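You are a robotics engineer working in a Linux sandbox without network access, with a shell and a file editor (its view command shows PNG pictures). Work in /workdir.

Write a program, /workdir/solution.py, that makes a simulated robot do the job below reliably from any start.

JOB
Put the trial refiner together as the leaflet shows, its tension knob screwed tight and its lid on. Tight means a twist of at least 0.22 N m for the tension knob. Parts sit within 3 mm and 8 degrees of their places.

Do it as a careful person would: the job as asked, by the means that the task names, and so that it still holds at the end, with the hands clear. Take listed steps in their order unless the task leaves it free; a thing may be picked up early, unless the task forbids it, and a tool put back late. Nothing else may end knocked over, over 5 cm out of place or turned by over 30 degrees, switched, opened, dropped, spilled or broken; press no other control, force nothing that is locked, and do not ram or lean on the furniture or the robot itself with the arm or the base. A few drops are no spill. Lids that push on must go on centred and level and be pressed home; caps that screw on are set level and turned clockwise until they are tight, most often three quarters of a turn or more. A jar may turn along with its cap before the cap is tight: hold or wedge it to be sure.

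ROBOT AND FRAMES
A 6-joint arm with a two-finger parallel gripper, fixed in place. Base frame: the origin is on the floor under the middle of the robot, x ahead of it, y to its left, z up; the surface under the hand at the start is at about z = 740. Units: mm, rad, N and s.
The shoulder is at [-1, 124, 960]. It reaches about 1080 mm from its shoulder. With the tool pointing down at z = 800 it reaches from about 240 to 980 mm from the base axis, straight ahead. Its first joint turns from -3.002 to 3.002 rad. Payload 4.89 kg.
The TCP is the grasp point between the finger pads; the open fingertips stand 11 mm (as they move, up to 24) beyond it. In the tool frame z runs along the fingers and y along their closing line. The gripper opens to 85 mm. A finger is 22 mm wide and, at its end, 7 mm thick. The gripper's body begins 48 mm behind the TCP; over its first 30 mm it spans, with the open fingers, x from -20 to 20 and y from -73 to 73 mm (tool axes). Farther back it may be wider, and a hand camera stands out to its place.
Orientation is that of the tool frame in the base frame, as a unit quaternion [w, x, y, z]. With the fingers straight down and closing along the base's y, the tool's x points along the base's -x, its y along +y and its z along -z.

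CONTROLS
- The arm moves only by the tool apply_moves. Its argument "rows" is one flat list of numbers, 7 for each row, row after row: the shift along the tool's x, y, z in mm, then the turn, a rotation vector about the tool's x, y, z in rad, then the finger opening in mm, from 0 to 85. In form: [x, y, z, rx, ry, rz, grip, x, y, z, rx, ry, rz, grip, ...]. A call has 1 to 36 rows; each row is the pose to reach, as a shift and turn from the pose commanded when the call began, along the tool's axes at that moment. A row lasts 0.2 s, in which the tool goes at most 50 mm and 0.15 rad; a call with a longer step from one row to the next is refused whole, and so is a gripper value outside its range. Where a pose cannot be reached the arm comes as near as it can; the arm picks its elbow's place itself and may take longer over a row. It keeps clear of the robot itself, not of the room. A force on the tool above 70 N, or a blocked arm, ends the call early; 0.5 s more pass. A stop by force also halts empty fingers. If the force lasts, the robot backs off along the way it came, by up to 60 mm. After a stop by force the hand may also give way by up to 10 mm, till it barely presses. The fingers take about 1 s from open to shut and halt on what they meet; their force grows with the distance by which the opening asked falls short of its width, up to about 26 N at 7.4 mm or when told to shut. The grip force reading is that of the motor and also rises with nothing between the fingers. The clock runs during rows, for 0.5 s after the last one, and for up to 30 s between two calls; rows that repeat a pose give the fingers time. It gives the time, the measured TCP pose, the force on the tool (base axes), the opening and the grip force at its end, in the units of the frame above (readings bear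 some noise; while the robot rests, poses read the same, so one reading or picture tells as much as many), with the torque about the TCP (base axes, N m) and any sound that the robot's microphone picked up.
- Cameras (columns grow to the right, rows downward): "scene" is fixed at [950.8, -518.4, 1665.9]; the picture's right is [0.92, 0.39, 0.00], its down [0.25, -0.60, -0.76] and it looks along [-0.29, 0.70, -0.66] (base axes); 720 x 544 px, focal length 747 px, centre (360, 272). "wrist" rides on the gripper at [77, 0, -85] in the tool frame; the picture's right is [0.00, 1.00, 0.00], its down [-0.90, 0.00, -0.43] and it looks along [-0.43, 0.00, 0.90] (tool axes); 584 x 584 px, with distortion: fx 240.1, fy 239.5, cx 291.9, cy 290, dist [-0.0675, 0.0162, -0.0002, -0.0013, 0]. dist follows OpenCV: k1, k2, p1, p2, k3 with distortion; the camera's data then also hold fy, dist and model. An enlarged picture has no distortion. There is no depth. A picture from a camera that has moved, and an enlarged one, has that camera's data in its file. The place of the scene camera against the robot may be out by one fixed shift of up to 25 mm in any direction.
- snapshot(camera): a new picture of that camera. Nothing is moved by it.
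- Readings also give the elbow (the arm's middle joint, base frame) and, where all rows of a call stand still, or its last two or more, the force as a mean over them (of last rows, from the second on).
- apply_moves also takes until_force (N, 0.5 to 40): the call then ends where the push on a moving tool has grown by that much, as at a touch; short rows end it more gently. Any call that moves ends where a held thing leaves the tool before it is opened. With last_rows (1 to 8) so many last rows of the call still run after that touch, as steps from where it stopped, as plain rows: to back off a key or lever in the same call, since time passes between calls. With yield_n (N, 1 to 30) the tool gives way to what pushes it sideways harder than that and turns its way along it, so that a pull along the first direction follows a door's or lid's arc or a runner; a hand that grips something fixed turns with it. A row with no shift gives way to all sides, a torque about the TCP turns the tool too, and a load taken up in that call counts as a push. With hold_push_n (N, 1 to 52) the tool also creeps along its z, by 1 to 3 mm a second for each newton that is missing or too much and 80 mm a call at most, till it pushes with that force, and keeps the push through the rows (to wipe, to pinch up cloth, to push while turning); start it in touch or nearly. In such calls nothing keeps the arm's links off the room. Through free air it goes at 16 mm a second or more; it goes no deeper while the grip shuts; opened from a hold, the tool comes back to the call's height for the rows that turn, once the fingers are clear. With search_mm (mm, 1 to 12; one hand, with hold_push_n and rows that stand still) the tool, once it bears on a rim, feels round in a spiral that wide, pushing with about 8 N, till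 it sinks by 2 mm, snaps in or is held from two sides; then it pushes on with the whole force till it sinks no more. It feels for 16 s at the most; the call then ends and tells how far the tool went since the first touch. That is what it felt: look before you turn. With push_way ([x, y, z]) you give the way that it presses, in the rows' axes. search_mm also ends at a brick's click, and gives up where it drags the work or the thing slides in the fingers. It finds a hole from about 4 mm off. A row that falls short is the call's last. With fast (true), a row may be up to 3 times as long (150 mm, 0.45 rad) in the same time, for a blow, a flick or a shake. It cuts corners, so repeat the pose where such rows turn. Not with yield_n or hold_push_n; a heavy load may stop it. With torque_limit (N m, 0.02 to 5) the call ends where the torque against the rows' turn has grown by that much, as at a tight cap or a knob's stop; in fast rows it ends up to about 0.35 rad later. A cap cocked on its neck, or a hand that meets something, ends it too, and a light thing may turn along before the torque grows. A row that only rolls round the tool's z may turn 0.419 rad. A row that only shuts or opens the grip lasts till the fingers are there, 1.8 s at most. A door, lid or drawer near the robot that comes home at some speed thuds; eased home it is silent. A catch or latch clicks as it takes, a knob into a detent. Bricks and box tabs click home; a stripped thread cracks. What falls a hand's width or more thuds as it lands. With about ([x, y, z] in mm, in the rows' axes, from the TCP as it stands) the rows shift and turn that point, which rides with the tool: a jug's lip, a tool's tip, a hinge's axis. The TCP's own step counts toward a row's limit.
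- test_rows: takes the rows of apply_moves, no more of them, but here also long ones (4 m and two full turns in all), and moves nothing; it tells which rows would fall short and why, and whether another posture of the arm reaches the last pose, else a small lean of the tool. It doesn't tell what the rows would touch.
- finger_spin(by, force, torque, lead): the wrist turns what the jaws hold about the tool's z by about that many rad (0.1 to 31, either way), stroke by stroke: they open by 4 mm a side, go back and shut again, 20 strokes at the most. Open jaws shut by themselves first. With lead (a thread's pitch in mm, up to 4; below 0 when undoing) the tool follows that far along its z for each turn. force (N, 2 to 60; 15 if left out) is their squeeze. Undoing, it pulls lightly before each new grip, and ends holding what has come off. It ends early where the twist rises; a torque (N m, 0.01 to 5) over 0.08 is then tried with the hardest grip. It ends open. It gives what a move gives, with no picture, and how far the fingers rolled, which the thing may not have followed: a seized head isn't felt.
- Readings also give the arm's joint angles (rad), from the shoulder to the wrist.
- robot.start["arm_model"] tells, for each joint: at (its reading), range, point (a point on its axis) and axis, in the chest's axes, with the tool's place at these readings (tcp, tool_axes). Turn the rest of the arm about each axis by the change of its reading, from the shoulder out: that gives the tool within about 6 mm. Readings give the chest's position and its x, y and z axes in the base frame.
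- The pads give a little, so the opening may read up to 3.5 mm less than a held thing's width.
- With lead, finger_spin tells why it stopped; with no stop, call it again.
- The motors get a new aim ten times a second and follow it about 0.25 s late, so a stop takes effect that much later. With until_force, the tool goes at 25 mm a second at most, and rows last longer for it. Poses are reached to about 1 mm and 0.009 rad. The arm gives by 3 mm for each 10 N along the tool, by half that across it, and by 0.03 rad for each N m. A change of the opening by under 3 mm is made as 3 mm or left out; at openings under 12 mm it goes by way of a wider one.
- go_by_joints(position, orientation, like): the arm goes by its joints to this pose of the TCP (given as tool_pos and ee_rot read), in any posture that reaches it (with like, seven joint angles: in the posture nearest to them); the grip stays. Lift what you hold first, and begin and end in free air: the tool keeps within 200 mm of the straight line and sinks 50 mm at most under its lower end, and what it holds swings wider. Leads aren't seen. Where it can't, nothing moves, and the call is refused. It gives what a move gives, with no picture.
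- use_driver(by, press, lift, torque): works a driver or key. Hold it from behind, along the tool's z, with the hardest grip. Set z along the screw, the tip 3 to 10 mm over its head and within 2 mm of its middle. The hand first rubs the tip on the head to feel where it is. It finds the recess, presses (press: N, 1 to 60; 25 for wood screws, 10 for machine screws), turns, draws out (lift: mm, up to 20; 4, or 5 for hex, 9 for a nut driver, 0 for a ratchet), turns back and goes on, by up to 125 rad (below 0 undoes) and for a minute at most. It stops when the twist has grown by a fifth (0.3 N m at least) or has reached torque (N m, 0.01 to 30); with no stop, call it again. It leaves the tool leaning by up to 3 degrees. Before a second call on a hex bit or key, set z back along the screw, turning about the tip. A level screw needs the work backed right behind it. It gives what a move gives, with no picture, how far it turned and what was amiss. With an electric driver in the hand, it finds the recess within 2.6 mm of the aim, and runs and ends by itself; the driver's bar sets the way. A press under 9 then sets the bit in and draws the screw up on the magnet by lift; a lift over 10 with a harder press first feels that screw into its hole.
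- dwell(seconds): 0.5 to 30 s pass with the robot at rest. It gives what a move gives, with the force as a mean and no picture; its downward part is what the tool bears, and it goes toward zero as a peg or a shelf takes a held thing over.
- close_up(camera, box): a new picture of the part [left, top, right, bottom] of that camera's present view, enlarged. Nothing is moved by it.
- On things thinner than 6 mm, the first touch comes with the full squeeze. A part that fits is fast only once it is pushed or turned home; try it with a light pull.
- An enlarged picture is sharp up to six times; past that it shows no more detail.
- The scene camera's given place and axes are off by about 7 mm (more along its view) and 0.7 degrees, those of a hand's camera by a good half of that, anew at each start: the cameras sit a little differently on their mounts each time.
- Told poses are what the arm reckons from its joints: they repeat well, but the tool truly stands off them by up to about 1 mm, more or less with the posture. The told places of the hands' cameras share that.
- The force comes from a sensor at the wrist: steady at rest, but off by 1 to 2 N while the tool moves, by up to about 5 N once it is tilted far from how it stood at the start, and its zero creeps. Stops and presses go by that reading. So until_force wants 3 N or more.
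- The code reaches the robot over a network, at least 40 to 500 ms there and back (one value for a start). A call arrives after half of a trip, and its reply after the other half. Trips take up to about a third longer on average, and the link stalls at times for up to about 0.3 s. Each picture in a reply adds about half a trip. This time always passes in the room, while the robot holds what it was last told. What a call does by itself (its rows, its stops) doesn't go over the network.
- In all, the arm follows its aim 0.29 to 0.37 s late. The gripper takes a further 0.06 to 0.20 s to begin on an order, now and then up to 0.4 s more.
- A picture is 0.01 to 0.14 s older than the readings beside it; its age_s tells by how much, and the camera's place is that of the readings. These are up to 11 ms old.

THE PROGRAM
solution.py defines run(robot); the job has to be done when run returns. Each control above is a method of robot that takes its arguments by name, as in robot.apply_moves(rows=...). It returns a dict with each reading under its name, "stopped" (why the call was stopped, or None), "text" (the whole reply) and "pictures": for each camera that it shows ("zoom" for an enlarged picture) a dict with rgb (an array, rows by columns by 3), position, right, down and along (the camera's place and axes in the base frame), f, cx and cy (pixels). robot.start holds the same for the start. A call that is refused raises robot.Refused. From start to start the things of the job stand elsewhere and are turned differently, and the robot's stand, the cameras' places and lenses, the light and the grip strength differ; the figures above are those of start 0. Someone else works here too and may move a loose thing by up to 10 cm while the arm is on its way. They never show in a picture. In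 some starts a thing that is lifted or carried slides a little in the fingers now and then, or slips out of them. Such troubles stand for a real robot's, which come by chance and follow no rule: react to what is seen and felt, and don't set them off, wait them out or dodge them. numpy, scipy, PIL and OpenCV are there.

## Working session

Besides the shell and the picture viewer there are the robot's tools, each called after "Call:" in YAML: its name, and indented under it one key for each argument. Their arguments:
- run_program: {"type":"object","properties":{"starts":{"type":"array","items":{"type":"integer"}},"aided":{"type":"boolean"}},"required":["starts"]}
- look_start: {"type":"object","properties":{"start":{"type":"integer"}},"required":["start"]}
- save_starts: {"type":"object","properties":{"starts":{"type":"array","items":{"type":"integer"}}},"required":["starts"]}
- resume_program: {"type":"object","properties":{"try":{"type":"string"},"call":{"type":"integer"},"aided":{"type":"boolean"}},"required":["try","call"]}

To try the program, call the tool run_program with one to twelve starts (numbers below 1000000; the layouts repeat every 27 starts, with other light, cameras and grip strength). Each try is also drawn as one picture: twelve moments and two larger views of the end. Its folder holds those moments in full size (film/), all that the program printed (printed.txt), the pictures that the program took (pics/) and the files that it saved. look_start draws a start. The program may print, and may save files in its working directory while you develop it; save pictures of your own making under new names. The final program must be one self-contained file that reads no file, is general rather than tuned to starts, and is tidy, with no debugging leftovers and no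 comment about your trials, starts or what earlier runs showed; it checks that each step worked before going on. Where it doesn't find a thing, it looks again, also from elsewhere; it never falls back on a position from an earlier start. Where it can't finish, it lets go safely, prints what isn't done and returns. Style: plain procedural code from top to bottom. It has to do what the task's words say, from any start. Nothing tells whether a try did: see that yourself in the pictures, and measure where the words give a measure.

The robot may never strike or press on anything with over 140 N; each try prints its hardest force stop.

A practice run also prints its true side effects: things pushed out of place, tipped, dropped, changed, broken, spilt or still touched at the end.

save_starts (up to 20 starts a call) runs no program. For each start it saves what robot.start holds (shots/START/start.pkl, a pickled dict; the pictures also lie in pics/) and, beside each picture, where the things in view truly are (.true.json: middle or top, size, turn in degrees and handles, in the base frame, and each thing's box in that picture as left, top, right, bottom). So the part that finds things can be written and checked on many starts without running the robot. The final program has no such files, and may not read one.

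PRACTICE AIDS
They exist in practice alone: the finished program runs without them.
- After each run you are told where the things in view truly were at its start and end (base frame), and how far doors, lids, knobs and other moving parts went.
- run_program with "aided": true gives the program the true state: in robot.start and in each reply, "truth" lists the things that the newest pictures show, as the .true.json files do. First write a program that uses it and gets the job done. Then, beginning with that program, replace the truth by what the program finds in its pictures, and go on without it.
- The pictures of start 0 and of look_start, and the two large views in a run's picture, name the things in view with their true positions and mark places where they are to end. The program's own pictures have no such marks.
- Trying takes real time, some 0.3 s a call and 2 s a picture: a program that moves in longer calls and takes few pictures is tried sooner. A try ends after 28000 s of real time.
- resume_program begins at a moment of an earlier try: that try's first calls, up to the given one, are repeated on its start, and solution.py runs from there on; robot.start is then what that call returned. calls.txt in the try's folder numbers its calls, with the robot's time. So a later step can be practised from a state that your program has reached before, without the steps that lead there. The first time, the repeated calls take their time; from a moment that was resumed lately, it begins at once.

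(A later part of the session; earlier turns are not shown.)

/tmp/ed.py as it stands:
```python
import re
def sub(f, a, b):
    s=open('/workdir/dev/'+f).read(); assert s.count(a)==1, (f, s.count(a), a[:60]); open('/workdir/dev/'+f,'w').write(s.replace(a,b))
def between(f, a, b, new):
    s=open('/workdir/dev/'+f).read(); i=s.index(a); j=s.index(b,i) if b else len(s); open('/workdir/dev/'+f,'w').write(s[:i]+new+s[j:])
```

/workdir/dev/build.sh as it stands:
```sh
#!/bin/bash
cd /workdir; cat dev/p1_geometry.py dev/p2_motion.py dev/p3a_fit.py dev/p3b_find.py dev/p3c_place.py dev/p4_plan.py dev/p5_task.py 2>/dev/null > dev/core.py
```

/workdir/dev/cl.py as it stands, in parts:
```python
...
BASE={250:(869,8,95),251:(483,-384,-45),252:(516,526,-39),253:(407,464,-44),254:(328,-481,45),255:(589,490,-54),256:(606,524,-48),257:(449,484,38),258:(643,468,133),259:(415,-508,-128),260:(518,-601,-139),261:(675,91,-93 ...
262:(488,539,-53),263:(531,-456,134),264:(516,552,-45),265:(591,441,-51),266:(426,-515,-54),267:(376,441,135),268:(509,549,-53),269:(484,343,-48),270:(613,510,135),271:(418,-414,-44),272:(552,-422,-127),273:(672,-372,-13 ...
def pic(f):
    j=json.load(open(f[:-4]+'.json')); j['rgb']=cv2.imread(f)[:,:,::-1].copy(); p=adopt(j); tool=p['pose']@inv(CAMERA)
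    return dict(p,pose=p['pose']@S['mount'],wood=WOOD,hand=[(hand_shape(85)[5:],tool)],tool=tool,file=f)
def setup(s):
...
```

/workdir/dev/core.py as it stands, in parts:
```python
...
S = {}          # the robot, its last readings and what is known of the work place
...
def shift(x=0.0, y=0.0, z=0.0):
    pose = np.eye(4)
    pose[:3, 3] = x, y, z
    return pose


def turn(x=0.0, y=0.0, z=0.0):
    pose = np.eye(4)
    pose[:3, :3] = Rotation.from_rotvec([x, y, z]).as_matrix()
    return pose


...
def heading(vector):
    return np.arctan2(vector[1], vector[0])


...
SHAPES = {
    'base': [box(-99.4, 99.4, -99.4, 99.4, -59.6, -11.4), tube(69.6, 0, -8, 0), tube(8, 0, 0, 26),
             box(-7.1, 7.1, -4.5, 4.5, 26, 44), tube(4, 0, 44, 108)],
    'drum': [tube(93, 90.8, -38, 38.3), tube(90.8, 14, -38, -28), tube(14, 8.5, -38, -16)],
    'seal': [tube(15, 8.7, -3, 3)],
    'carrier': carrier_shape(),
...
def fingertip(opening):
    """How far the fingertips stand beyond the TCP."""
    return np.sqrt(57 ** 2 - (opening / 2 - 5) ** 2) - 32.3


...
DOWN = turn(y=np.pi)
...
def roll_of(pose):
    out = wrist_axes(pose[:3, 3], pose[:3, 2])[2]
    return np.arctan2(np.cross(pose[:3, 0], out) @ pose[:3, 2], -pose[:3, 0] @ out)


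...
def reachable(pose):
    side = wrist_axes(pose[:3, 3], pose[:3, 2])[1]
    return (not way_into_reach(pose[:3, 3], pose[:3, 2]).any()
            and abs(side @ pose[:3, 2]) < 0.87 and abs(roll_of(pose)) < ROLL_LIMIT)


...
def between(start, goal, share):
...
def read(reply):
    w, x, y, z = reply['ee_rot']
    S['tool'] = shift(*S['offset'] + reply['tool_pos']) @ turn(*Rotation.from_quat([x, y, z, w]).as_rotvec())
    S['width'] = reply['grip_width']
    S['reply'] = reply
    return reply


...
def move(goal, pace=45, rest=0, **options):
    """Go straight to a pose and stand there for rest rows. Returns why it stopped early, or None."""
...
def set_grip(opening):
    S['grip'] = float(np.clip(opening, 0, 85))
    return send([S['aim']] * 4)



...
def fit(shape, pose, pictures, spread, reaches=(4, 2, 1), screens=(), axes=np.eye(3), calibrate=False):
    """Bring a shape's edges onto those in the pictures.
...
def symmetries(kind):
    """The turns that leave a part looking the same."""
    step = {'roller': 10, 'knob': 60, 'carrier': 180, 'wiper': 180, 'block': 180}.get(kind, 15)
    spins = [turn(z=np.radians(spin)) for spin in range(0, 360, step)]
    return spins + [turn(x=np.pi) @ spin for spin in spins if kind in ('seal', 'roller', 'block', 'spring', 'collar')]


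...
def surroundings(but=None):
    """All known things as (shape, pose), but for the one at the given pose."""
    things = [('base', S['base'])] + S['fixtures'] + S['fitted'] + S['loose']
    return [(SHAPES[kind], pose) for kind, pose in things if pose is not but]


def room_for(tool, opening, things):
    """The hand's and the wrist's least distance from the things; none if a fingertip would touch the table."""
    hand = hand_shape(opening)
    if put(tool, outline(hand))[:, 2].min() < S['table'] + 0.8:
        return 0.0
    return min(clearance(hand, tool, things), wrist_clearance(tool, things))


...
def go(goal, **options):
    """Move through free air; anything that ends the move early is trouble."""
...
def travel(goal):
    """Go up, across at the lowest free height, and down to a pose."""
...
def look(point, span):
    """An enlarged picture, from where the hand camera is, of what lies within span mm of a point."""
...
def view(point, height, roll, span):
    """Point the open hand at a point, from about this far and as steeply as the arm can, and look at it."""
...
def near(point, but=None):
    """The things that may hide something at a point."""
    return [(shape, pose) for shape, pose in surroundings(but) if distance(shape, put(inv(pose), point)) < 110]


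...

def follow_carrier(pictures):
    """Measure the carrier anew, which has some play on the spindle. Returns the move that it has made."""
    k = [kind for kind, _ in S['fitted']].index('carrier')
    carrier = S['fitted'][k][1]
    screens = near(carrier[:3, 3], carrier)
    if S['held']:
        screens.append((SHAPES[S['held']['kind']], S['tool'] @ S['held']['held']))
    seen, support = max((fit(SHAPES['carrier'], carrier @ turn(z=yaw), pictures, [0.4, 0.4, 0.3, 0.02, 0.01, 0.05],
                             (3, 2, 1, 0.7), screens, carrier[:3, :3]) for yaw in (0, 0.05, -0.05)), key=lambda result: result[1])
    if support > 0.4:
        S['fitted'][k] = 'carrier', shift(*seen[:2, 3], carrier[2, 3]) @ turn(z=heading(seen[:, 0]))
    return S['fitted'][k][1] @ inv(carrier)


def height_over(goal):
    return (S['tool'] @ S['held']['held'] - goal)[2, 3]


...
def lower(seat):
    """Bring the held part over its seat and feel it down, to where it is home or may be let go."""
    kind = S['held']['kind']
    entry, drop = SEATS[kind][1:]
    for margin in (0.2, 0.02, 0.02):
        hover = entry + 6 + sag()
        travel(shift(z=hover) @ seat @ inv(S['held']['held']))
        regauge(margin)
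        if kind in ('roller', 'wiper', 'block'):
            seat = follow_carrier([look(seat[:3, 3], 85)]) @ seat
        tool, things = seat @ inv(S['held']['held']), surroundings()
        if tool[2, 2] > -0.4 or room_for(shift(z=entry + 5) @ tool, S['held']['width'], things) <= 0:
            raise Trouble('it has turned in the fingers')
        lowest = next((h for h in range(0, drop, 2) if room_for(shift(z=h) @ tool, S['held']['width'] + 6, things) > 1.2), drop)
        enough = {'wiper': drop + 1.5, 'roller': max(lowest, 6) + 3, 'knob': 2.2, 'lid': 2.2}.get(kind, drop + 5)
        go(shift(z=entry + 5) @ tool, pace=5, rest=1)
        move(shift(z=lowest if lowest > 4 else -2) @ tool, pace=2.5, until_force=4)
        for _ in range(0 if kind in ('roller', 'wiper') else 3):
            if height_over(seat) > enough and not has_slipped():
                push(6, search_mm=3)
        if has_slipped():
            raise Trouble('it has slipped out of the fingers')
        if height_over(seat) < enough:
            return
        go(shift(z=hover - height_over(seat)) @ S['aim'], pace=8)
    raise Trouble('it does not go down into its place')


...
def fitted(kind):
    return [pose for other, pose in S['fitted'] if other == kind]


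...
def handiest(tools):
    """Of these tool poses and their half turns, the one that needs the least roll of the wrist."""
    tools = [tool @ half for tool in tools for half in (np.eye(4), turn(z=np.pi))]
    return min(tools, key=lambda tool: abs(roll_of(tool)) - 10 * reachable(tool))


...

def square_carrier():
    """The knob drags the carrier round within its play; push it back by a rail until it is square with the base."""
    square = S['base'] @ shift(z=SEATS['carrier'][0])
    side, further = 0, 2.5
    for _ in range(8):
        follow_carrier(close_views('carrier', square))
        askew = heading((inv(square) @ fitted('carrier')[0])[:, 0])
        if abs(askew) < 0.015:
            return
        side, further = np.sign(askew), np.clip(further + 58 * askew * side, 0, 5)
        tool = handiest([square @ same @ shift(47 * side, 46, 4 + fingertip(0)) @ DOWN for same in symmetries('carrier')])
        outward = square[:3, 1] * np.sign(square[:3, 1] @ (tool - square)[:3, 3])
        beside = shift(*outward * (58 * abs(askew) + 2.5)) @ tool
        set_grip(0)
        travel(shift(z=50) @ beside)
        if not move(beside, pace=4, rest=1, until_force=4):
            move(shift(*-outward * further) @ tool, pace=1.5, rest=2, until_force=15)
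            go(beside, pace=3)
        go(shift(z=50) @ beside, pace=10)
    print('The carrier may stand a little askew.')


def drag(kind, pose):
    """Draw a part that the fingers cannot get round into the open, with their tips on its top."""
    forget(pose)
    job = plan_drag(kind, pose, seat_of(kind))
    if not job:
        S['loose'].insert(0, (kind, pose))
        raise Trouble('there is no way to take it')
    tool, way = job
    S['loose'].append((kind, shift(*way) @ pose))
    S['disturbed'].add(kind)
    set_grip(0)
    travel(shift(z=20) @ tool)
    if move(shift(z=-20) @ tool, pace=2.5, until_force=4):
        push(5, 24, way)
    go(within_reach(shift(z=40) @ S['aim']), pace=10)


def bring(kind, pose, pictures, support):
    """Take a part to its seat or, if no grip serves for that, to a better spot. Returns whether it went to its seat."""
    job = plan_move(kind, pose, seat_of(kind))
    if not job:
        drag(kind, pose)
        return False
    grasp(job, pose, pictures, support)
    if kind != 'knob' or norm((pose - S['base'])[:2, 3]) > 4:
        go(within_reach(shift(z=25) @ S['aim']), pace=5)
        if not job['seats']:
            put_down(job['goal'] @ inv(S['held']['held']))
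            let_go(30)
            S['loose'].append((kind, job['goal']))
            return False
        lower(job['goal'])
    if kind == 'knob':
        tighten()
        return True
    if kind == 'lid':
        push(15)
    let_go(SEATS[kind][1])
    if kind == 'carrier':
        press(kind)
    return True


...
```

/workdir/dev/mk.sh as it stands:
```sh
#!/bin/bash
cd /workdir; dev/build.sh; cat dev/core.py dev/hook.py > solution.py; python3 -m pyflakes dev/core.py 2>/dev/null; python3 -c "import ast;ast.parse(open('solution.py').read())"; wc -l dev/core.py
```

```bash
cd /workdir; python3 - <<'EOF'
exec(open('/tmp/ed.py').read())
between('p5_task.py','def follow_carrier','def height_over','''def follow_carrier(pictures):
    """Measure the carrier anew, which has some play on the spindle. Returns whether it was seen."""
    k = [kind for kind, _ in S['fitted']].index('carrier')
    carrier = S['fitted'][k][1]
    square = shift(*carrier[:3, 3]) @ turn(z=heading(S['base'][:, 0]))
    screens = near(carrier[:3, 3], carrier)
    if S['held']:
        screens.append((SHAPES[S['held']['kind']], S['tool'] @ S['held']['held']))
    seen, support = max((fit(SHAPES['carrier'], square @ turn(z=yaw), pictures, [0.4, 0.4, 0.3, 0.02, 0.01, 0.05],
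                             (3, 2, 1, 0.7), screens, square[:3, :3]) for yaw in (0, 0.05, -0.05, -0.1, -0.15)),
                        key=lambda result: result[1])
    if support > 0.4:
        S['fitted'][k] = 'carrier', shift(*seen[:2, 3], carrier[2, 3]) @ turn(z=heading(seen[:, 0]))
    return support > 0.4


''')
sub('p5_task.py','''            seat = follow_carrier([look(seat[:3, 3], 85)]) @ seat
''','''            on_carrier = inv(fitted('carrier')[0]) @ seat
            follow_carrier([look(seat[:3, 3], 85)])
            seat = fitted('carrier')[0] @ on_carrier
''')
between('p5_task.py','def square_carrier','def drag','''def square_carrier():
    """The knob drags the carrier round within its play; take it by both rails and turn it back.

    Returns whether it was seen to stand square with the base.
    """
    for roll in (1.0, 0.8, 1.2, 0.6, 1.4):
        if not follow_carrier([view(fitted('carrier')[0][:3, 3], 130, side * roll, 110) for side in (-1, 1)]):
            continue
        carrier = fitted('carrier')[0]
        askew = heading((inv(S['base']) @ carrier)[:, 0])
        if abs(askew) < 0.012:
            return True
        tool = handiest([carrier @ same @ shift(46, 0, 4 + fingertip(78)) @ DOWN for same in symmetries('carrier')])
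        travel(shift(z=50) @ tool)
        if not move(tool, pace=4, rest=1, until_force=4):
            set_grip(0)
            move(carrier @ turn(z=-askew - 0.005 * np.sign(askew)) @ inv(carrier) @ tool, pace=0.7, rest=2, until_force=20)
            set_grip(85)
        go(shift(z=50) @ S['aim'], pace=10)
    return False


''')
sub('p5_task.py','''            if kind == 'knob':
                square_carrier()
        print(f"The refiner is put together; its knob bore a twist of {S['twist']:.2f} N m.")
''','''            if kind == 'knob' and not square_carrier():
                print('Not done: turning the carrier square with the base.')
        print(f"All parts are fitted; the knob bore a twist of {S['twist']:.2f} N m.")
''')
EOF
dev/build.sh; diff dev/core_v9.py dev/core.py | head -120; cat dev/hook_twist.py; grep -n "def seat_of" -A10 dev/core.py
```

```text
1139c1139
<     """Measure the carrier anew, which has some play on the spindle. Returns the move that it has made."""
---
>     """Measure the carrier anew, which has some play on the spindle. Returns whether it was seen."""
1141a1142
>     square = shift(*carrier[:3, 3]) @ turn(z=heading(S['base'][:, 0]))
1145,1146c1146,1148
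<     seen, support = max((fit(SHAPES['carrier'], carrier @ turn(z=yaw), pictures, [0.4, 0.4, 0.3, 0.02, 0.01, 0.05],
<                              (3, 2, 1, 0.7), screens, carrier[:3, :3]) for yaw in (0, 0.05, -0.05)), key=lambda result: result[1])
---
>     seen, support = max((fit(SHAPES['carrier'], square @ turn(z=yaw), pictures, [0.4, 0.4, 0.3, 0.02, 0.01, 0.05],
>                              (3, 2, 1, 0.7), screens, square[:3, :3]) for yaw in (0, 0.05, -0.05, -0.1, -0.15)),
>                         key=lambda result: result[1])
1149c1151
<     return S['fitted'][k][1] @ inv(carrier)
---
>     return support > 0.4
1171c1173,1175
<             seat = follow_carrier([look(seat[:3, 3], 85)]) @ seat
---
>             on_carrier = inv(fitted('carrier')[0]) @ seat
>             follow_carrier([look(seat[:3, 3], 85)])
>             seat = fitted('carrier')[0] @ on_carrier
1304,1322c1308,1326
<     """The knob drags the carrier round within its play; push it back by a rail until it is square with the base."""
<     square = S['base'] @ shift(z=SEATS['carrier'][0])
<     side, further = 0, 2.5
<     for _ in range(8):
<         follow_carrier(close_views('carrier', square))
<         askew = heading((inv(square) @ fitted('carrier')[0])[:, 0])
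<         if abs(askew) < 0.015:
<             return
<         side, further = np.sign(askew), np.clip(further + 58 * askew * side, 0, 5)
<         tool = handiest([square @ same @ shift(47 * side, 46, 4 + fingertip(0)) @ DOWN for same in symmetries('carrier')])
<         outward = square[:3, 1] * np.sign(square[:3, 1] @ (tool - square)[:3, 3])
<         beside = shift(*outward * (58 * abs(askew) + 2.5)) @ tool
<         set_grip(0)
<         travel(shift(z=50) @ beside)
<         if not move(beside, pace=4, rest=1, until_force=4):
<             move(shift(*-outward * further) @ tool, pace=1.5, rest=2, until_force=15)
<             go(beside, pace=3)
<         go(shift(z=50) @ beside, pace=10)
<     print('The carrier may stand a little askew.')
---
>     """The knob drags the carrier round within its play; take it by both rails and turn it back.
> 
>     Returns whether it was seen to stand square with the base.
>     """
>     for roll in (1.0, 0.8, 1.2, 0.6, 1.4):
>         if not follow_carrier([view(fitted('carrier')[0][:3, 3], 130, side * roll, 110) for side in (-1, 1)]):
>             continue
>         carrier = fitted('carrier')[0]
>         askew = heading((inv(S['base']) @ carrier)[:, 0])
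>         if abs(askew) < 0.012:
>             return True
>         tool = handiest([carrier @ same @ shift(46, 0, 4 + fingertip(78)) @ DOWN for same in symmetries('carrier')])
>         travel(shift(z=50) @ tool)
>         if not move(tool, pace=4, rest=1, until_force=4):
>             set_grip(0)
>             move(carrier @ turn(z=-askew - 0.005 * np.sign(askew)) @ inv(carrier) @ tool, pace=0.7, rest=2, until_force=20)
>             set_grip(85)
>         go(shift(z=50) @ S['aim'], pace=10)
>     return False
1420,1422c1424,1426
<             if kind == 'knob':
<                 square_carrier()
<         print(f"The refiner is put together; its knob bore a twist of {S['twist']:.2f} N m.")
---
>             if kind == 'knob' and not square_carrier():
>                 print('Not done: turning the carrier square with the base.')
>         print(f"All parts are fitted; the knob bore a twist of {S['twist']:.2f} N m.")

_send = send
def send(poses, **k):
    r = _send(poses, **k)
    if H.get('tw') is not None: H['tw'].append(S['reply']['torque'][2])
    return r
_twist_home = twist_home
def twist_home():
    H['tw'] = []; r = _twist_home(); note('  readings', *['%.2f' % t for t in H['tw']]); H['tw'] = None
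    return r
_fit_part = fit_part
def fit_part(kind):
    _fit_part(kind)
    if kind != 'lid': return
    yaws = lambda: ['%s %d' % (t['name'][-4:], t['yaw']) for t in H['truth'] if t['name'][-4:] in ('knob', 'rier', 'base')]
    note('FINAL', [(t['name'].split()[-1], t['centre'], t['yaw']) for t in H['truth']])
    S['fitted'].pop(); seat = S['fitted'].pop()[1]
    found = measure_on_refiner('knob', seat, 0.3); note('CHECK from', *yaws())
    S['loose'].append(('knob', found[0]))
    grasp(plan_move('knob', found[0], seat_of('knob')), *found); S['held'] = None
    set_grip(48); idle = S['reply']['torque'][2]; set_grip(0)
    for k in range(5):
        send([S['aim'] @ turn(z=0.03)] * 2); tw = S['reply']['torque'][2] - idle
        look(seat[:3, 3], 90); note('CHECK twist %.2f' % tw, *yaws())
    set_grip(48); go(shift(z=40) @ S['aim'], pace=10)
1239:def seat_of(kind):
1240-    """Where the next part of a kind belongs."""
1241-    frame = S['base']
1242-    if kind in ('roller', 'wiper', 'block'):
1243-        frame = fitted('carrier')[0] @ shift(z=-SEATS['carrier'][0])
1244-    side = -1 if fitted(kind) else 1
1245-    return (frame @ shift(45 * side * (kind == 'roller'), 59.3 * side * (kind == 'wiper'), SEATS[kind][0])
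1246-            @ turn(y=QUARTER * (kind == 'roller')))
1247-
1248-
1249-def handiest(tools):
```

```bash
cd /workdir/dev; cat > t_sq2.py <<'EOF'
from cl import *
from multiprocessing import Pool
def one(s):
    F=setup(s); out=[]
    for i in range(0,len(F)-1,2):
        P=[pic(f) for f in F[i:i+2]]
        ok=follow_carrier(P); out.append('%.1f'%np.degrees(heading((inv(S['base'])@fitted('carrier')[0])[:,0])) if ok else 'NONE')
        if i==0:
            c=fitted('carrier')[0]; t=handiest([c@same@shift(46,0,4+fingertip(78))@DOWN for same in symmetries('carrier')])
            geo='room %.1f reach %d %d roll %.1f'%(room_for(t,85,surroundings()),reachable(t),reachable(shift(z=50)@t),roll_of(t))
    return '%d %s | %s'%(s,geo,' '.join(out))
with Pool(6) as p:
    for l in p.imap(one,BASE): print(l,flush=True)
EOF
python3 t_sq2.py
```

```text
250 room 3.5 reach 1 1 roll 1.4 | -6.5 -6.5 -6.5 -6.4 -6.3 -4.6 -1.3 -0.3
251 room 3.5 reach 1 1 roll -0.0 | -6.9 -3.3 -0.9 0.2
252 room 3.5 reach 1 1 roll 1.4 | -6.8 -2.4 0.1
253 room 3.5 reach 1 1 roll -1.5 | -6.9 -1.6 0.1
254 room 3.5 reach 1 1 roll 1.1 | -6.9 -2.7 -1.3 -0.7
255 room 3.5 reach 1 1 roll -1.5 | -6.1 -1.4 -0.2
256 room 3.5 reach 1 1 roll 1.5 | -4.8 -2.2 -0.4
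257 room 3.5 reach 1 1 roll 0.1 | -5.1 -1.4 0.1
258 room 3.5 reach 1 1 roll 1.4 | -5.5 -2.5 0.2
259 room 3.5 reach 1 1 roll 1.1 | -5.4 -1.3 0.1
260 room 3.5 reach 1 1 roll 1.4 | -7.2 -1.8 0.1
261 room 3.5 reach 1 1 roll -1.5 | -1.1 -0.9 -0.4
262 room 3.5 reach 1 1 roll -1.4 | -4.7 -0.9 0.4
263 room 3.5 reach 1 1 roll -0.1 | -3.9 -1.4 0.2
264 room 3.5 reach 1 1 roll -1.5 | -6.4 -1.5 0.1
265 room 3.5 reach 1 1 roll 1.4 | -7.4
266 room 3.5 reach 1 1 roll -0.1 | -7.1 -3.1 -0.8
267 room 3.5 reach 1 1 roll -1.4 | -6.4 -6.4 -6.4 -6.3 -6.2 -6.2 -6.1 -6.1
268 room 3.5 reach 1 1 roll -1.4 | -1.4 -1.0 -0.5 NONE
269 room 3.5 reach 1 1 roll 1.3 | -6.8 -2.1 -0.4
270 room 3.5 reach 1 1 roll 1.4 | -5.0 -1.9 0.0
271 room 3.5 reach 1 1 roll -0.2 | -3.7 -2.1 -0.7
272 room 3.5 reach 1 1 roll 1.4 | -7.3 -2.5 0.2
273 room 3.5 reach 1 1 roll -1.3 | -7.2 -5.2 -2.9 -0.0
274 room 3.5 reach 1 1 roll 1.4 | -4.9 -1.8 -0.8 -0.2
276 room 3.5 reach 1 1 roll 1.4 | -4.8 -2.2 -0.0
```

```bash
cd /workdir; dev/mk.sh; cp dev/core.py dev/core_v10.py; cat dev/hook_twist.py >> solution.py
```

```text
1429 dev/core.py
```

Call:
run_program:
  starts: [277,292,294,302,281,286]
  aided: true

```text
start 277: the program ran to its end; ended at 1785 s after 780 calls; force stops 0; side effects: none; picture: runs/049_start277/film.png
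truly, at the start (base frame, mm): trial refiner base middle [869.0, 7.0, 829.0], turned 95.0 degrees; refiner drum middle [657.0, 237.0, 778.0], turned 180.0 degrees; spindle seal middle [673.0, 395.0, 743.0], turned 56.0 degrees; stone carrier middle [656.0, -180.0, 749.0], turned 171.0 degrees; granite roller middle [1024.0, -450.0, 770.0], turned -148.0 degrees; drum wiper middle [961.0, -180.0, 746.0], turned -110.0 degrees; granite roller middle [1027.0, -332.0, 770.0], turned -84.0 degrees; drum wiper middle [586.0, -342.0, 746.0], turned 172.0 degrees; pressure block middle [657.0, -361.0, 747.0], turned -109.0 degrees; tension spring middle [759.0, 360.0, 753.0], turned 37.0 degrees; spring collar middle [814.0, -518.0, 744.0], turned -123.0 degrees; drum lid middle [893.0, 313.0, 754.0], turned 98.0 degrees; tension knob middle [643.0, 505.0, 755.0], turned -175.0 degrees
truly, at the end (base frame, mm): trial refiner base middle [869.0, 7.0, 829.0], turned 95.0 degrees; refiner drum middle [869.0, 8.0, 848.0], turned 169.0 degrees; stone carrier middle [869.0, 8.0, 847.0], turned 94.0 degrees; granite roller middle [866.0, 52.0, 850.0], turned 94.0 degrees; drum wiper middle [812.0, 4.0, 848.0], turned -86.0 degrees; granite roller middle [872.0, -36.0, 850.0], turned -85.0 degrees; drum wiper middle [928.0, 13.0, 848.0], turned -86.0 degrees; pressure block middle [868.0, 7.0, 863.0], turned -86.0 degrees; tension spring middle [869.0, 8.0, 883.0], turned 70.0 degrees; spring collar middle [869.0, 7.0, 900.0], turned -77.0 degrees; drum lid middle [893.0, 313.0, 754.0], turned 98.0 degrees; tension knob middle [933.0, 43.0, 836.0], turned 120.0 degrees; draining board middle [860.0, -290.0, 752.0], turned -90.0 degrees
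The seal: it has slipped out of the fingers.
The block: it has slipped out of the fingers.
The spring: it has slipped out of the fingers.
The knob: it has slipped out of the fingers.
The knob: it has slipped out of the fingers.
Not done: knob, lid; the knob could not be found or fitted.

start 292: the program ran to its end; ended at 1318 s after 465 calls; force stops 0; side effects: none; picture: runs/049_start292/film.png
truly, at the start (base frame, mm): trial refiner base middle [591.0, 441.0, 829.0], turned -51.0 degrees; refiner drum middle [347.0, 556.0, 778.0], turned -137.0 degrees; spindle seal middle [245.0, 755.0, 743.0], turned 135.0 degrees; stone carrier middle [800.0, 3.0, 749.0], turned -136.0 degrees; granite roller middle [707.0, 276.0, 770.0], turned 93.0 degrees; drum wiper middle [735.0, 529.0, 746.0], turned 128.0 degrees; granite roller middle [1002.0, 363.0, 770.0], turned 62.0 degrees; drum wiper middle [632.0, 124.0, 746.0], turned -148.0 degrees; pressure block middle [728.0, 114.0, 747.0], turned 24.0 degrees; tension spring middle [236.0, 678.0, 753.0], turned -114.0 degrees; spring collar middle [607.0, 215.0, 744.0], turned -54.0 degrees; drum lid middle [520.0, 682.0, 754.0], turned -45.0 degrees; tension knob middle [377.0, 759.0, 755.0], turned -143.0 degrees
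truly, at the end (base frame, mm): trial refiner base middle [591.0, 441.0, 829.0], turned -51.0 degrees; refiner drum middle [590.0, 442.0, 848.0], turned -159.0 degrees; spindle seal middle [591.0, 442.0, 835.0], turned 92.0 degrees; stone carrier middle [591.0, 441.0, 847.0], turned 124.0 degrees; granite roller middle [616.0, 404.0, 850.0], turned -54.0 degrees; drum wiper middle [640.0, 474.0, 848.0], turned -56.0 degrees; granite roller middle [565.0, 479.0, 850.0], turned 126.0 degrees; drum wiper middle [543.0, 408.0, 848.0], turned -56.0 degrees; pressure block middle [591.0, 442.0, 862.0], turned -58.0 degrees; tension spring middle [591.0, 442.0, 882.0], turned -157.0 degrees; spring collar middle [591.0, 441.0, 899.0], turned -50.0 degrees; drum lid middle [590.0, 442.0, 894.0], turned -66.0 degrees; tension knob middle [591.0, 441.0, 918.0], turned 133.0 degrees; leaflet middle [885.0, 624.0, 873.0], turned -45.0 degrees; draining board middle [848.0, 297.0, 752.0], turned -45.0 degrees
The seal: it is not where it was measured.
The roller: it has slipped out of the fingers.
All parts are fitted; the knob bore a twist of 0.43 N m.

start 294: the program ran to its end; ended at 653 s after 275 calls; force stops 0; side effects: trial wiper1 on the floor; picture: runs/049_start294/film.png
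truly, at the start (base frame, mm): trial refiner base middle [376.0, 441.0, 829.0], turned 135.0 degrees; refiner drum middle [202.0, 614.0, 778.0], turned -47.0 degrees; spindle seal middle [34.0, 743.0, 743.0], turned -123.0 degrees; stone carrier middle [545.0, 311.0, 749.0], turned -125.0 degrees; granite roller middle [454.0, 636.0, 770.0], turned 87.0 degrees; drum wiper middle [641.0, 206.0, 746.0], turned -90.0 degrees; granite roller middle [867.0, 328.0, 770.0], turned 123.0 degrees; drum wiper middle [681.0, 121.0, 746.0], turned -97.0 degrees; pressure block middle [695.0, 529.0, 747.0], turned -51.0 degrees; tension spring middle [123.0, 863.0, 753.0], turned 140.0 degrees; spring collar middle [630.0, 73.0, 744.0], turned 22.0 degrees; drum lid middle [321.0, 835.0, 754.0], turned 138.0 degrees; tension knob middle [-10.0, 779.0, 755.0], turned 18.0 degrees
truly, at the end (base frame, mm): trial refiner base middle [376.0, 441.0, 829.0], turned 135.0 degrees; refiner drum middle [376.0, 441.0, 848.0], turned -77.0 degrees; stone carrier middle [377.0, 441.0, 847.0], turned 133.0 degrees; granite roller middle [406.0, 409.0, 850.0], turned -47.0 degrees; drum wiper middle [334.0, 402.0, 848.0], turned -47.0 degrees; granite roller middle [346.0, 474.0, 850.0], turned -46.0 degrees; pressure block middle [695.0, 529.0, 747.0], turned -51.0 degrees; tension spring middle [123.0, 863.0, 753.0], turned 140.0 degrees; spring collar middle [629.0, 73.0, 744.0], turned 23.0 degrees; drum lid middle [321.0, 835.0, 754.0], turned 138.0 degrees
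The wiper: it has slipped out of the fingers.
Not done: wiper, block, spring, collar, knob, lid; the wiper could not be found or fitted.

start 302: the program ran to its end; ended at 1318 s after 434 calls; force stops 0; side effects: none; picture: runs/049_start302/film.png
truly, at the start (base frame, mm): trial refiner base middle [463.0, 533.0, 829.0], turned -48.0 degrees; refiner drum middle [241.0, 642.0, 778.0], turned -39.0 degrees; spindle seal middle [92.0, 846.0, 743.0], turned -70.0 degrees; stone carrier middle [543.0, 324.0, 749.0], turned -49.0 degrees; granite roller middle [660.0, 484.0, 778.0], turned -45.0 degrees; drum wiper middle [697.0, 245.0, 746.0], turned -167.0 degrees; granite roller middle [653.0, 608.0, 770.0], turned 155.0 degrees; drum wiper middle [676.0, 370.0, 749.0], turned 45.0 degrees; pressure block middle [787.0, 190.0, 747.0], turned -101.0 degrees; tension spring middle [57.0, 750.0, 753.0], turned 59.0 degrees; spring collar middle [602.0, 203.0, 744.0], turned -152.0 degrees; drum lid middle [412.0, 797.0, 754.0], turned -49.0 degrees; tension knob middle [201.0, 906.0, 755.0], turned 122.0 degrees
truly, at the end (base frame, mm): trial refiner base middle [463.0, 533.0, 829.0], turned -48.0 degrees; refiner drum middle [462.0, 533.0, 848.0], turned -70.0 degrees; spindle seal middle [463.0, 534.0, 835.0], turned -108.0 degrees; stone carrier middle [463.0, 533.0, 847.0], turned -51.0 degrees; granite roller middle [434.0, 569.0, 850.0], turned 131.0 degrees; drum wiper middle [417.0, 495.0, 848.0], turned 129.0 degrees; granite roller middle [491.0, 499.0, 850.0], turned 131.0 degrees; drum wiper middle [509.0, 571.0, 848.0], turned -49.0 degrees; pressure block middle [463.0, 533.0, 863.0], turned 129.0 degrees;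 tension spring middle [462.0, 533.0, 882.0], turned 16.0 degrees; spring collar middle [462.0, 533.0, 899.0], turned -120.0 degrees; drum lid middle [461.0, 532.0, 894.0], turned -73.0 degrees; tension knob middle [463.0, 533.0, 918.0], turned -12.0 degrees; draining board middle [742.0, 403.0, 752.0], turned -45.0 degrees; leaflet middle [755.0, 792.0, 873.0], turned -38.0 degrees
The carrier: it has slipped out of the fingers.
All parts are fitted; the knob bore a twist of 0.47 N m.

start 281: the program ran to its end; ended at 1312 s after 485 calls; force stops 0; side effects: none; picture: runs/049_start281/film.png
truly, at the start (base frame, mm): trial refiner base middle [328.0, -481.0, 829.0], turned 45.0 degrees; refiner drum middle [516.0, -298.0, 778.0], turned -148.0 degrees; spindle seal middle [807.0, -265.0, 743.0], turned 141.0 degrees; stone carrier middle [178.0, -630.0, 749.0], turned 143.0 degrees; granite roller middle [305.0, -701.0, 778.0], turned -157.0 degrees; drum wiper middle [387.0, -940.0, 746.0], turned 75.0 degrees; granite roller middle [471.0, -680.0, 770.0], turned 145.0 degrees; drum wiper middle [87.0, -804.0, 746.0], turned -33.0 degrees; pressure block middle [24.0, -684.0, 747.0], turned -133.0 degrees; tension spring middle [595.0, -162.0, 753.0], turned 2.0 degrees; spring collar middle [81.0, -718.0, 744.0], turned -42.0 degrees; drum lid middle [661.0, -476.0, 754.0], turned -137.0 degrees; tension knob middle [679.0, -226.0, 755.0], turned -154.0 degrees
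truly, at the end (base frame, mm): trial refiner base middle [328.0, -481.0, 829.0], turned 45.0 degrees; refiner drum middle [329.0, -481.0, 848.0], turned -177.0 degrees; spindle seal middle [328.0, -481.0, 835.0], turned 82.0 degrees; stone carrier middle [328.0, -481.0, 847.0], turned 40.0 degrees; granite roller middle [294.0, -510.0, 850.0], turned -138.0 degrees; drum wiper middle [289.0, -436.0, 848.0], turned 40.0 degrees; granite roller middle [362.0, -453.0, 850.0], turned 42.0 degrees; drum wiper middle [367.0, -526.0, 848.0], turned -140.0 degrees; pressure block middle [328.0, -482.0, 863.0], turned -140.0 degrees; tension spring middle [328.0, -481.0, 882.0], turned -49.0 degrees; spring collar middle [328.0, -481.0, 899.0], turned -24.0 degrees; drum lid middle [329.0, -480.0, 894.0], turned -166.0 degrees; tension knob middle [328.0, -481.0, 918.0], turned 143.0 degrees; draining board middle [271.0, -790.0, 752.0], turned -136.0 degrees
The carrier: it has slipped out of the fingers.
The roller: it has slipped out of the fingers.
The collar: it has slipped out of the fingers.
All parts are fitted; the knob bore a twist of 0.42 N m.

start 286: the program ran to its end; ended at 1244 s after 423 calls; force stops 0; side effects: none; picture: runs/049_start286/film.png
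truly, at the start (base frame, mm): trial refiner base middle [415.0, -508.0, 829.0], turned -128.0 degrees; refiner drum middle [491.0, -258.0, 778.0], turned -135.0 degrees; spindle seal middle [704.0, -129.0, 743.0], turned -98.0 degrees; stone carrier middle [164.0, -572.0, 749.0], turned 36.0 degrees; granite roller middle [296.0, -363.0, 770.0], turned -70.0 degrees; drum wiper middle [160.0, -725.0, 746.0], turned -137.0 degrees; granite roller middle [445.0, -713.0, 770.0], turned -91.0 degrees; drum wiper middle [-34.0, -749.0, 746.0], turned -143.0 degrees; pressure block middle [73.0, -745.0, 747.0], turned -166.0 degrees; tension spring middle [589.0, -121.0, 753.0], turned -52.0 degrees; spring collar middle [17.0, -625.0, 744.0], turned 86.0 degrees; drum lid middle [665.0, -379.0, 754.0], turned -133.0 degrees; tension knob middle [770.0, -271.0, 755.0], turned 62.0 degrees
truly, at the end (base frame, mm): trial refiner base middle [415.0, -508.0, 829.0], turned -128.0 degrees; refiner drum middle [416.0, -508.0, 848.0], turned -158.0 degrees; spindle seal middle [415.0, -508.0, 835.0], turned -135.0 degrees; stone carrier middle [415.0, -508.0, 847.0], turned 48.0 degrees; granite roller middle [385.0, -542.0, 850.0], turned -130.0 degrees; drum wiper middle [372.0, -469.0, 848.0], turned -132.0 degrees; granite roller middle [446.0, -474.0, 850.0], turned -131.0 degrees; drum wiper middle [458.0, -547.0, 848.0], turned -133.0 degrees; pressure block middle [415.0, -507.0, 863.0], turned -133.0 degrees; tension spring middle [415.0, -508.0, 882.0], turned -94.0 degrees; spring collar middle [415.0, -507.0, 899.0], turned 120.0 degrees; drum lid middle [415.0, -508.0, 894.0], turned -157.0 degrees; tension knob middle [415.0, -508.0, 918.0], turned 31.0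 degrees; draining board middle [262.0, -742.0, 752.0], turned -135.0 degrees; leaflet middle [608.0, -796.0, 873.0], turned -129.0 degrees
The spring: it is not where it was measured.
All parts are fitted; the knob bore a twist of 0.46 N m.
```

```bash
cd /workdir
for s in 292 302 281 286; do echo "== $s"; awk '/readings/{f=1} f' runs/049_start$s/log.txt | grep -E "readings|follow|twist|stop|CHECK" | cut -c1-170; done; echo; echo == 277; grep -E "TROUBLE|stop|text|knob|drag" runs/049_start277/log.txt | cut -c1-200 | head -70
```

```text
== 292
 397 1169   readings 0.01 0.01 0.35 0.37 0.34 0.26 0.46 0.38 0.39 0.52 0.00
 407 1192   follow -7.2 err [-1.1  0.1 -0.6] dyaw -1 tilt 0/0 er base -51 carrier 122 on knob 135
 418 1220   follow -0.2 err [-1.1  0.1 -0.6] dyaw -1 tilt 0/0 er base -51 carrier 129 on knob 141
 434 1256    stop apply_moves stopped in row 24: guard [589.7, 442.2, 913.7] [-1.1, -0.4, 0.9] 54.0
 446 1289 CHECK from base -51 rier 129 knob 141
 455 1307 CHECK twist 0.34 base -51 rier 128 knob 140
 457 1309 CHECK twist 0.34 base -51 rier 127 knob 138
 459 1310 CHECK twist 0.36 base -51 rier 126 knob 137
 461 1312 CHECK twist 0.33 base -51 rier 125 knob 135
 463 1313 CHECK twist 0.31 base -51 rier 124 knob 133
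== 302
 366 1147   readings -0.02 0.02 0.20 0.32 0.28 0.25 0.38 0.22 0.50 0.29 0.43 0.60 -0.01
 376 1172   follow -5.8 err [-1.2 -1.3  0.2] dyaw 1 tilt 0/0 er base -48 carrier -54 on knob -11
 387 1206   follow 0.3 err [-1.  -1.1  0.2] dyaw -0 tilt 0/0 er base -48 carrier -47 on knob -5
 415 1283 CHECK from base -48 rier -47 knob -5
 424 1304 CHECK twist 0.41 base -48 rier -48 knob -5
 426 1306 CHECK twist 0.48 base -48 rier -48 knob -7
 428 1308 CHECK twist 0.44 base -48 rier -49 knob -8
 430 1310 CHECK twist 0.37 base -48 rier -50 knob -10
 432 1313 CHECK twist 0.25 base -48 rier -51 knob -11
== 281
 416 1159   readings -0.02 -0.07 0.21 0.22 0.28 0.31 0.32 0.32 0.36 0.43 0.39 0.39 0.40 -0.02
 426 1182   follow -6.4 err [-0.9  0.1 -0.6] dyaw -1 tilt 0/0 er base 45 carrier 39 on knob 144
 437 1209   follow 0.0 err [-0.9  0.  -0.6] dyaw -0 tilt 0/0 er base 45 carrier 45 on knob 150
 453 1244    stop apply_moves stopped in row 24: guard [326.8, -481.2, 917.3] [0.3, 0.0, 0.3] 54.0
 454 1250    stop apply_moves stopped in row 8: it sank and bears again, or is held from two sides [328.3, -479.9, 913.0] [-0.2, -0.5, -1.3] 54.0
 466 1284 CHECK from base 45 rier 45 knob 150
 475 1301 CHECK twist 0.34 base 45 rier 44 knob 149
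 477 1303 CHECK twist 0.34 base 45 rier 43 knob 148
 479 1304 CHECK twist 0.33 base 45 rier 42 knob 146
 481 1306 CHECK twist 0.36 base 45 rier 41 knob 145
 483 1307 CHECK twist 0.45 base 45 rier 40 knob 143
== 286
 355 1086   readings 0.01 0.05 0.28 0.28 0.24 0.33 0.39 0.30 0.51 0.43 0.44 0.51 0.01
 365 1111   follow -7.0 err [-0.5  0.1 -0.4] dyaw -0 tilt 0/0 er base -128 carrier 45 on knob 31
 376 1140   follow 0.1 err [-0.1 -0.1 -0.4] dyaw -0 tilt 0/0 er base -128 carrier 52 on knob 39
 392 1178    stop apply_moves stopped in row 24: guard [415.3, -507.4, 914.2] [0.7, -0.9, 0.4] 54.0
 404 1213 CHECK from base -128 rier 52 knob 39
 413 1231 CHECK twist 0.20 base -128 rier 51 knob 37
 415 1233 CHECK twist 0.33 base -128 rier 50 knob 36
 417 1235 CHECK twist 0.35 base -128 rier 49 knob 34
 419 1237 CHECK twist 0.35 base -128 rier 49 knob 33
 421 1239 CHECK twist 0.41 base -128 rier 48 knob 31

== 277
  22   44    stop apply_moves stopped in row 12: guard [913.4, 1.1, 833.8] [-0.4, -0.5, 1.5] 0.0
  43   91 survey leaflet(1152,2) board(859,-290) lid(893,312) drum(657,235) carrier(655,-182) wiper(584,-341) wiper(960,-180) seal(672,396) collar(814,-517) roller(1027,-332) roller(1024,-449) block(6
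  60  152    stop apply_moves stopped in row 12: guard [852.4, -82.5, 858.8] [-0.4, 0.1, -4.0] 4.3
  80  204    stop apply_moves stopped in row 5: the held thing left the tool [736.5, 269.9, 969.2] [0.0, -0.1, 0.5] 23.2
  80  204    text heard: thud
  80  205 TROUBLE <run_path>.Trouble: it has slipped out of the fingers
 252  648    stop apply_moves stopped in row 6: the held thing left the tool [657.9, -361.4, 792.2] [-0.5, -0.7, -0.1] 0.0
 252  650 TROUBLE <run_path>.Trouble: it has slipped out of the fingers
 274  700    stop apply_moves stopped in row 12: guard [869.4, 8.2, 930.7] [-0.6, -1.1, -0.9] 23.9
 275  703    stop apply_moves stopped in row 8: it sank and bears again, or is held from two sides [868.1, 6.8, 882.9] [0.1, -0.1, 0.9] 23.9
 295  761    stop apply_moves stopped in row 11: the held thing left the tool [843.9, 85.2, 981.4] [-1.0, -0.7, 0.2] 0.0
 295  761    text heard: thud
 295  764 TROUBLE <run_path>.Trouble: it has slipped out of the fingers
 319  812 survey leaflet(1152,2) board(859,-290) lid(893,310) collar(813,-517) knob(642,505) spring(829,139)
 335  857    stop apply_moves stopped in row 24: guard [864.3, 8.5, 905.3] [-1.7, -0.4, 1.1] 17.6
 359  920    stop apply_moves stopped in row 14: guard [864.7, 8.3, 923.1] [-1.2, 0.1, 0.7] 23.9
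 370  950 knob measured 0.97 err [-0.9 -0.5 -0.4] dyaw 0 tilt 0/0 moved 0
 378  967    stop apply_moves stopped in row 10: the held thing left the tool [754.3, 259.2, 984.8] [-1.2, -0.4, -0.1] 0.0
 378  967    text heard: thud
 378  970 TROUBLE <run_path>.Trouble: it has slipped out of the fingers
 386  988 knob measured 0.69 err [ 0.3 -0.6  1.6] dyaw 1 tilt 68/68 moved 83
 395 1010    stop apply_moves stopped in row 8: the held thing left the tool [698.4, 157.6, 873.2] [-2.7, 0.5, 0.4] 0.0
 395 1010    text heard: thud, thud
 395 1012 TROUBLE <run_path>.Trouble: it has slipped out of the fingers
 415 1053 survey leaflet(1152,2) board(859,-290) lid(894,314) knob(807,262)
 419 1074 knob measured 0.43 err [ 2.7 -0.9 -2.4] dyaw 1 tilt 0/32 moved 0
 432 1102    stop apply_moves stopped in row 7: guard [868.3, 7.3, 954.9] [-1.3, 0.6, 0.1] 34.4
 433 1105    stop apply_moves stopped in row 8: it sank and bears again, or is held from two sides [864.8, 9.1, 947.9] [-0.7, -0.1, 0.5] 34.4
 435 1111    stop finger_spin the grip shut on nothing [870.4, 11.6, 942.7] [-0.8, -0.4, -0.2] 0.0
 475 1189    stop finger_spin the jaws are shut, and hold nothing [870.4, 11.9, 942.9] [-0.8, 0.0, 0.3] 0.0
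 515 1251    stop finger_spin the jaws are shut, and hold nothing [870.4, 11.6, 942.7] [-0.7, -0.5, 0.0] 0.0
 555 1313    stop finger_spin the jaws are shut, and hold nothing [870.4, 11.6, 943.2] [-0.8, 0.2, -0.3] 0.0
 595 1373    stop finger_spin the jaws are shut, and hold nothing [870.4, 11.4, 943.2] [-0.6, 0.3, -0.2] 0.0
 635 1435    stop finger_spin the jaws are shut, and hold nothing [870.2, 11.6, 943.1] [-0.7, -0.2, -0.5] 0.0
 680 1510   seen knob NONE | seat err [-64.5 -35.6  81.6] dyaw 5 tilt 0/90
 680 1510 NOT SEATED knob
 696 1542 survey leaflet(1152,2) board(859,-290) lid(894,313) knob(914,-692)
 712 1598 knob measured None
 730 1635 survey leaflet(1152,2) board(859,-290) lid(890,312) knob(575,-686)
 746 1691 knob measured None
 762 1722 survey leaflet(1152,2) board(859,-290) lid(894,314) knob(960,-691)
 777 1776 knob measured None
 777 1776 TROUBLE <run_path>.Trouble: the knob could not be found or fitted
```

```bash
cd /workdir; tail -32 runs/049_start294/log.txt | cut -c1-220; echo; echo "all drops with positions:"; grep -h -B0 "left the tool" runs/049_*/log.txt runs/043_*/log.txt runs/037_*/log.txt | cut -c1-150
```

```text
 132  324   picked 59.9
 138  339   in hand [0. 0. 0.] [0. 0. 0.] err [-0.7  1.6 -0.6] dyaw -1 tilt 90/2
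 139  339   follow -0.1 err [-1.1  0.4 -0. ] dyaw 0 tilt 0/0
 141  349   lowered to 10.2
 148  362   seen roller 0.74 [1.6 0.2 1.4] [ 0.  -1.  -0.1] | seat err [-1.6  0.6 -0. ] dyaw 0 tilt 90/3
 152  371 roller measured 0.56 err [-0.1  0.8 -0. ] dyaw 1 tilt 90/0 moved 1
 152  371   plan seats=1 cost 2.4 lean 0
 158  389   picked 59.9
 164  400   in hand [0. 0. 0.] [0. 0. 0.] err [-0.4 -0.2 -0.4] dyaw 0 tilt 90/0
 165  400   follow -0.9 err [-0.2  0.7 -0. ] dyaw -0 tilt 0/0
 167  411   lowered to 8.4
 175  428   seen roller 0.81 [-2.3  0.8  1.2] [-0.  -0.8  0.1] | seat err [ 1.8  0.  -0. ] dyaw 1 tilt 90/4
 179  438 wiper measured 0.75 err [-1.1  0.5  0.2] dyaw 0 tilt 81/81 moved 1
 179  438   plan seats=1 cost 3.8 lean 45
 184  452   picked 36.6
 189  462   in hand [0. 0. 0.] [0. 0. 0.] err [-0.1  0.5 -0. ] dyaw 0 tilt 0/0
 190  462   follow -1.5 err [-0.1  0.9 -0. ] dyaw -0 tilt 0/0
 192  468   lowered to 26.2
 200  486   seen wiper 0.69 [-0.1  1.4  0.3] [-0.1 -0.9 -0.1] | seat err [-0.5 -0.5 -0. ] dyaw -0 tilt 0/0
 204  496 wiper measured 0.76 err [-0.3  1.3  0.3] dyaw -0 tilt 85/81 moved 0
 204  496   plan seats=1 cost 5.5 lean 49
 209  511   picked 36.6
 212  516    stop apply_moves stopped in row 6: the held thing left the tool [595.8, 211.1, 985.6] [-0.9, 1.3, -1.1] 0.0
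 212  516    text heard: thud
 212  518 TROUBLE <run_path>.Trouble: it has slipped out of the fingers
 213  518    text heard: thud
 223  544 wiper measured None
 239  572 survey leaflet(724,743) board(671,404) lid(318,834) collar(630,74) block(695,529) knob(-10,779) spring(123,863)
 255  606 survey leaflet(724,743) board(671,404) lid(319,835) collar(629,74) block(694,529) knob(-10,779) spring(124,864)
 272  641 survey leaflet(724,743) board(671,404) lid(320,834) collar(629,74) block(695,530) knob(-10,780) spring(121,865)
 272  641 TROUBLE <run_path>.Trouble: the wiper could not be found or fitted
 275  653 end; real 909 s, cpu 85 s

all drops with positions:
  80  204    stop apply_moves stopped in row 5: the held thing left the tool [736.5, 269.9, 969.2] [0.0, -0.1, 0.5] 23.2
--
 252  648    stop apply_moves stopped in row 6: the held thing left the tool [657.9, -361.4, 792.2] [-0.5, -0.7, -0.1] 0.0
--
 295  761    stop apply_moves stopped in row 11: the held thing left the tool [843.9, 85.2, 981.4] [-1.0, -0.7, 0.2] 0.0
--
 378  967    stop apply_moves stopped in row 10: the held thing left the tool [754.3, 259.2, 984.8] [-1.2, -0.4, -0.1] 0.0
--
 395 1010    stop apply_moves stopped in row 8: the held thing left the tool [698.4, 157.6, 873.2] [-2.7, 0.5, 0.4] 0.0
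--
 105  252    stop apply_moves stopped in row 5: the held thing left the tool [221.2, -585.4, 979.5] [0.6, -0.9, -0.7] 0.0
--
 152  371    stop apply_moves stopped in row 6: the held thing left the tool [470.5, -679.7, 960.4] [-0.4, 0.0, -1.3] 23.2
--
 353  867    stop apply_moves stopped in row 4: the held thing left the tool [154.8, -645.9, 969.5] [-0.2, 0.0, -1.1] 0.0
--
 145  367    stop apply_moves stopped in row 6: the held thing left the tool [989.6, 363.8, 806.2] [0.1, -0.3, -1.8] 46.2
--
 146  370    stop apply_moves stopped in row 1: the held thing left the tool [989.6, 363.8, 806.3] [0.3, -0.5, -1.8] 0.0
--
 212  516    stop apply_moves stopped in row 6: the held thing left the tool [595.8, 211.1, 985.6] [-0.9, 1.3, -1.1] 0.0
--
 104  281    stop apply_moves stopped in row 1: the held thing left the tool [539.1, 330.0, 980.9] [-0.1, 0.0, -0.3] 0.0
--
  80  198    stop apply_moves stopped in row 3: the held thing left the tool [99.5, 710.8, 969.1] [0.0, 0.2, 0.3] 24.4
--
  81  187    stop apply_moves stopped in row 11: the held thing left the tool [422.2, 644.4, 971.4] [-0.3, -0.1, -1.1] 24.1
--
 132  301    stop apply_moves stopped in row 6: the held thing left the tool [518.6, 292.3, 948.1] [0.1, 0.0, 0.0] 0.0
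--
 194  462    stop apply_moves stopped in row 6: the held thing left the tool [635.2, 151.1, 949.5] [0.0, -0.1, -0.3] 25.8
--
 484 1300    stop apply_moves stopped in row 7: the held thing left the tool [383.5, 804.7, 993.8] [-0.4, -0.3, 0.2] 31.3
--
 198  458    stop apply_moves stopped in row 4: the held thing left the tool [287.9, 649.1, 865.2] [-0.3, -0.2, -0.1] 0.0
--
 327  723    stop apply_moves stopped in row 5: the held thing left the tool [800.3, 229.8, 896.9] [-0.6, -0.4, -0.8] 0.0
--
 159  371    stop apply_moves stopped in row 5: the held thing left the tool [460.7, -767.0, 914.0] [-0.4, 0.4, 0.3] 4.4
--
 228  544    stop apply_moves stopped in row 9: the held thing left the tool [441.1, -747.2, 854.0] [0.3, 0.6, 0.0] 0.0
--
 245  594    stop apply_moves stopped in row 4: the held thing left the tool [291.3, -506.9, 792.1] [-0.3, 0.4, 0.4] 2.5
--
 278  661    stop apply_moves stopped in row 7: the held thing left the tool [312.8, -521.1, 971.0] [0.2, 0.4, 0.3] 2.1
--
 104  245    stop apply_moves stopped in row 6: the held thing left the tool [571.8, 333.7, 934.4] [-0.2, -1.4, -1.0] 0.0
--
 120  284    stop apply_moves stopped in row 5: the held thing left the tool [564.8, 373.8, 979.7] [-0.2, -1.6, -0.5] 0.0
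--
 181  441    stop apply_moves stopped in row 5: the held thing left the tool [634.8, 151.5, 917.1] [0.3, -1.2, -0.7] 18.3
--
 394  970    stop apply_moves stopped in row 7: the held thing left the tool [710.1, 292.3, 972.1] [0.5, -1.6, -0.5] 0.0
--
 159  400    stop apply_moves stopped in row 5: the held thing left the tool [375.7, 423.6, 914.0] [-0.4, 0.0, 0.0] 8.7
--
 351  904    stop apply_moves stopped in row 11: the held thing left the tool [430.3, 587.5, 983.9] [-0.2, -0.8, 0.1] 0.0
--
 454 1334    stop apply_moves stopped in row 7: the held thing left the tool [406.7, 801.4, 969.4] [-0.1, -1.4, 0.7] 8.4
--
 184  442    stop apply_moves stopped in row 7: the held thing left the tool [484.9, 290.6, 971.8] [0.3, -1.1, 0.4] 0.0
--
 274  655    stop apply_moves stopped in row 8: the held thing left the tool [670.2, 257.1, 981.4] [-1.3, 0.4, 0.1] 0.0
--
 389 1060    stop apply_moves stopped in row 5: the held thing left the tool [741.6, -548.3, 914.9] [0.4, -0.4, -0.1] 12.0
```

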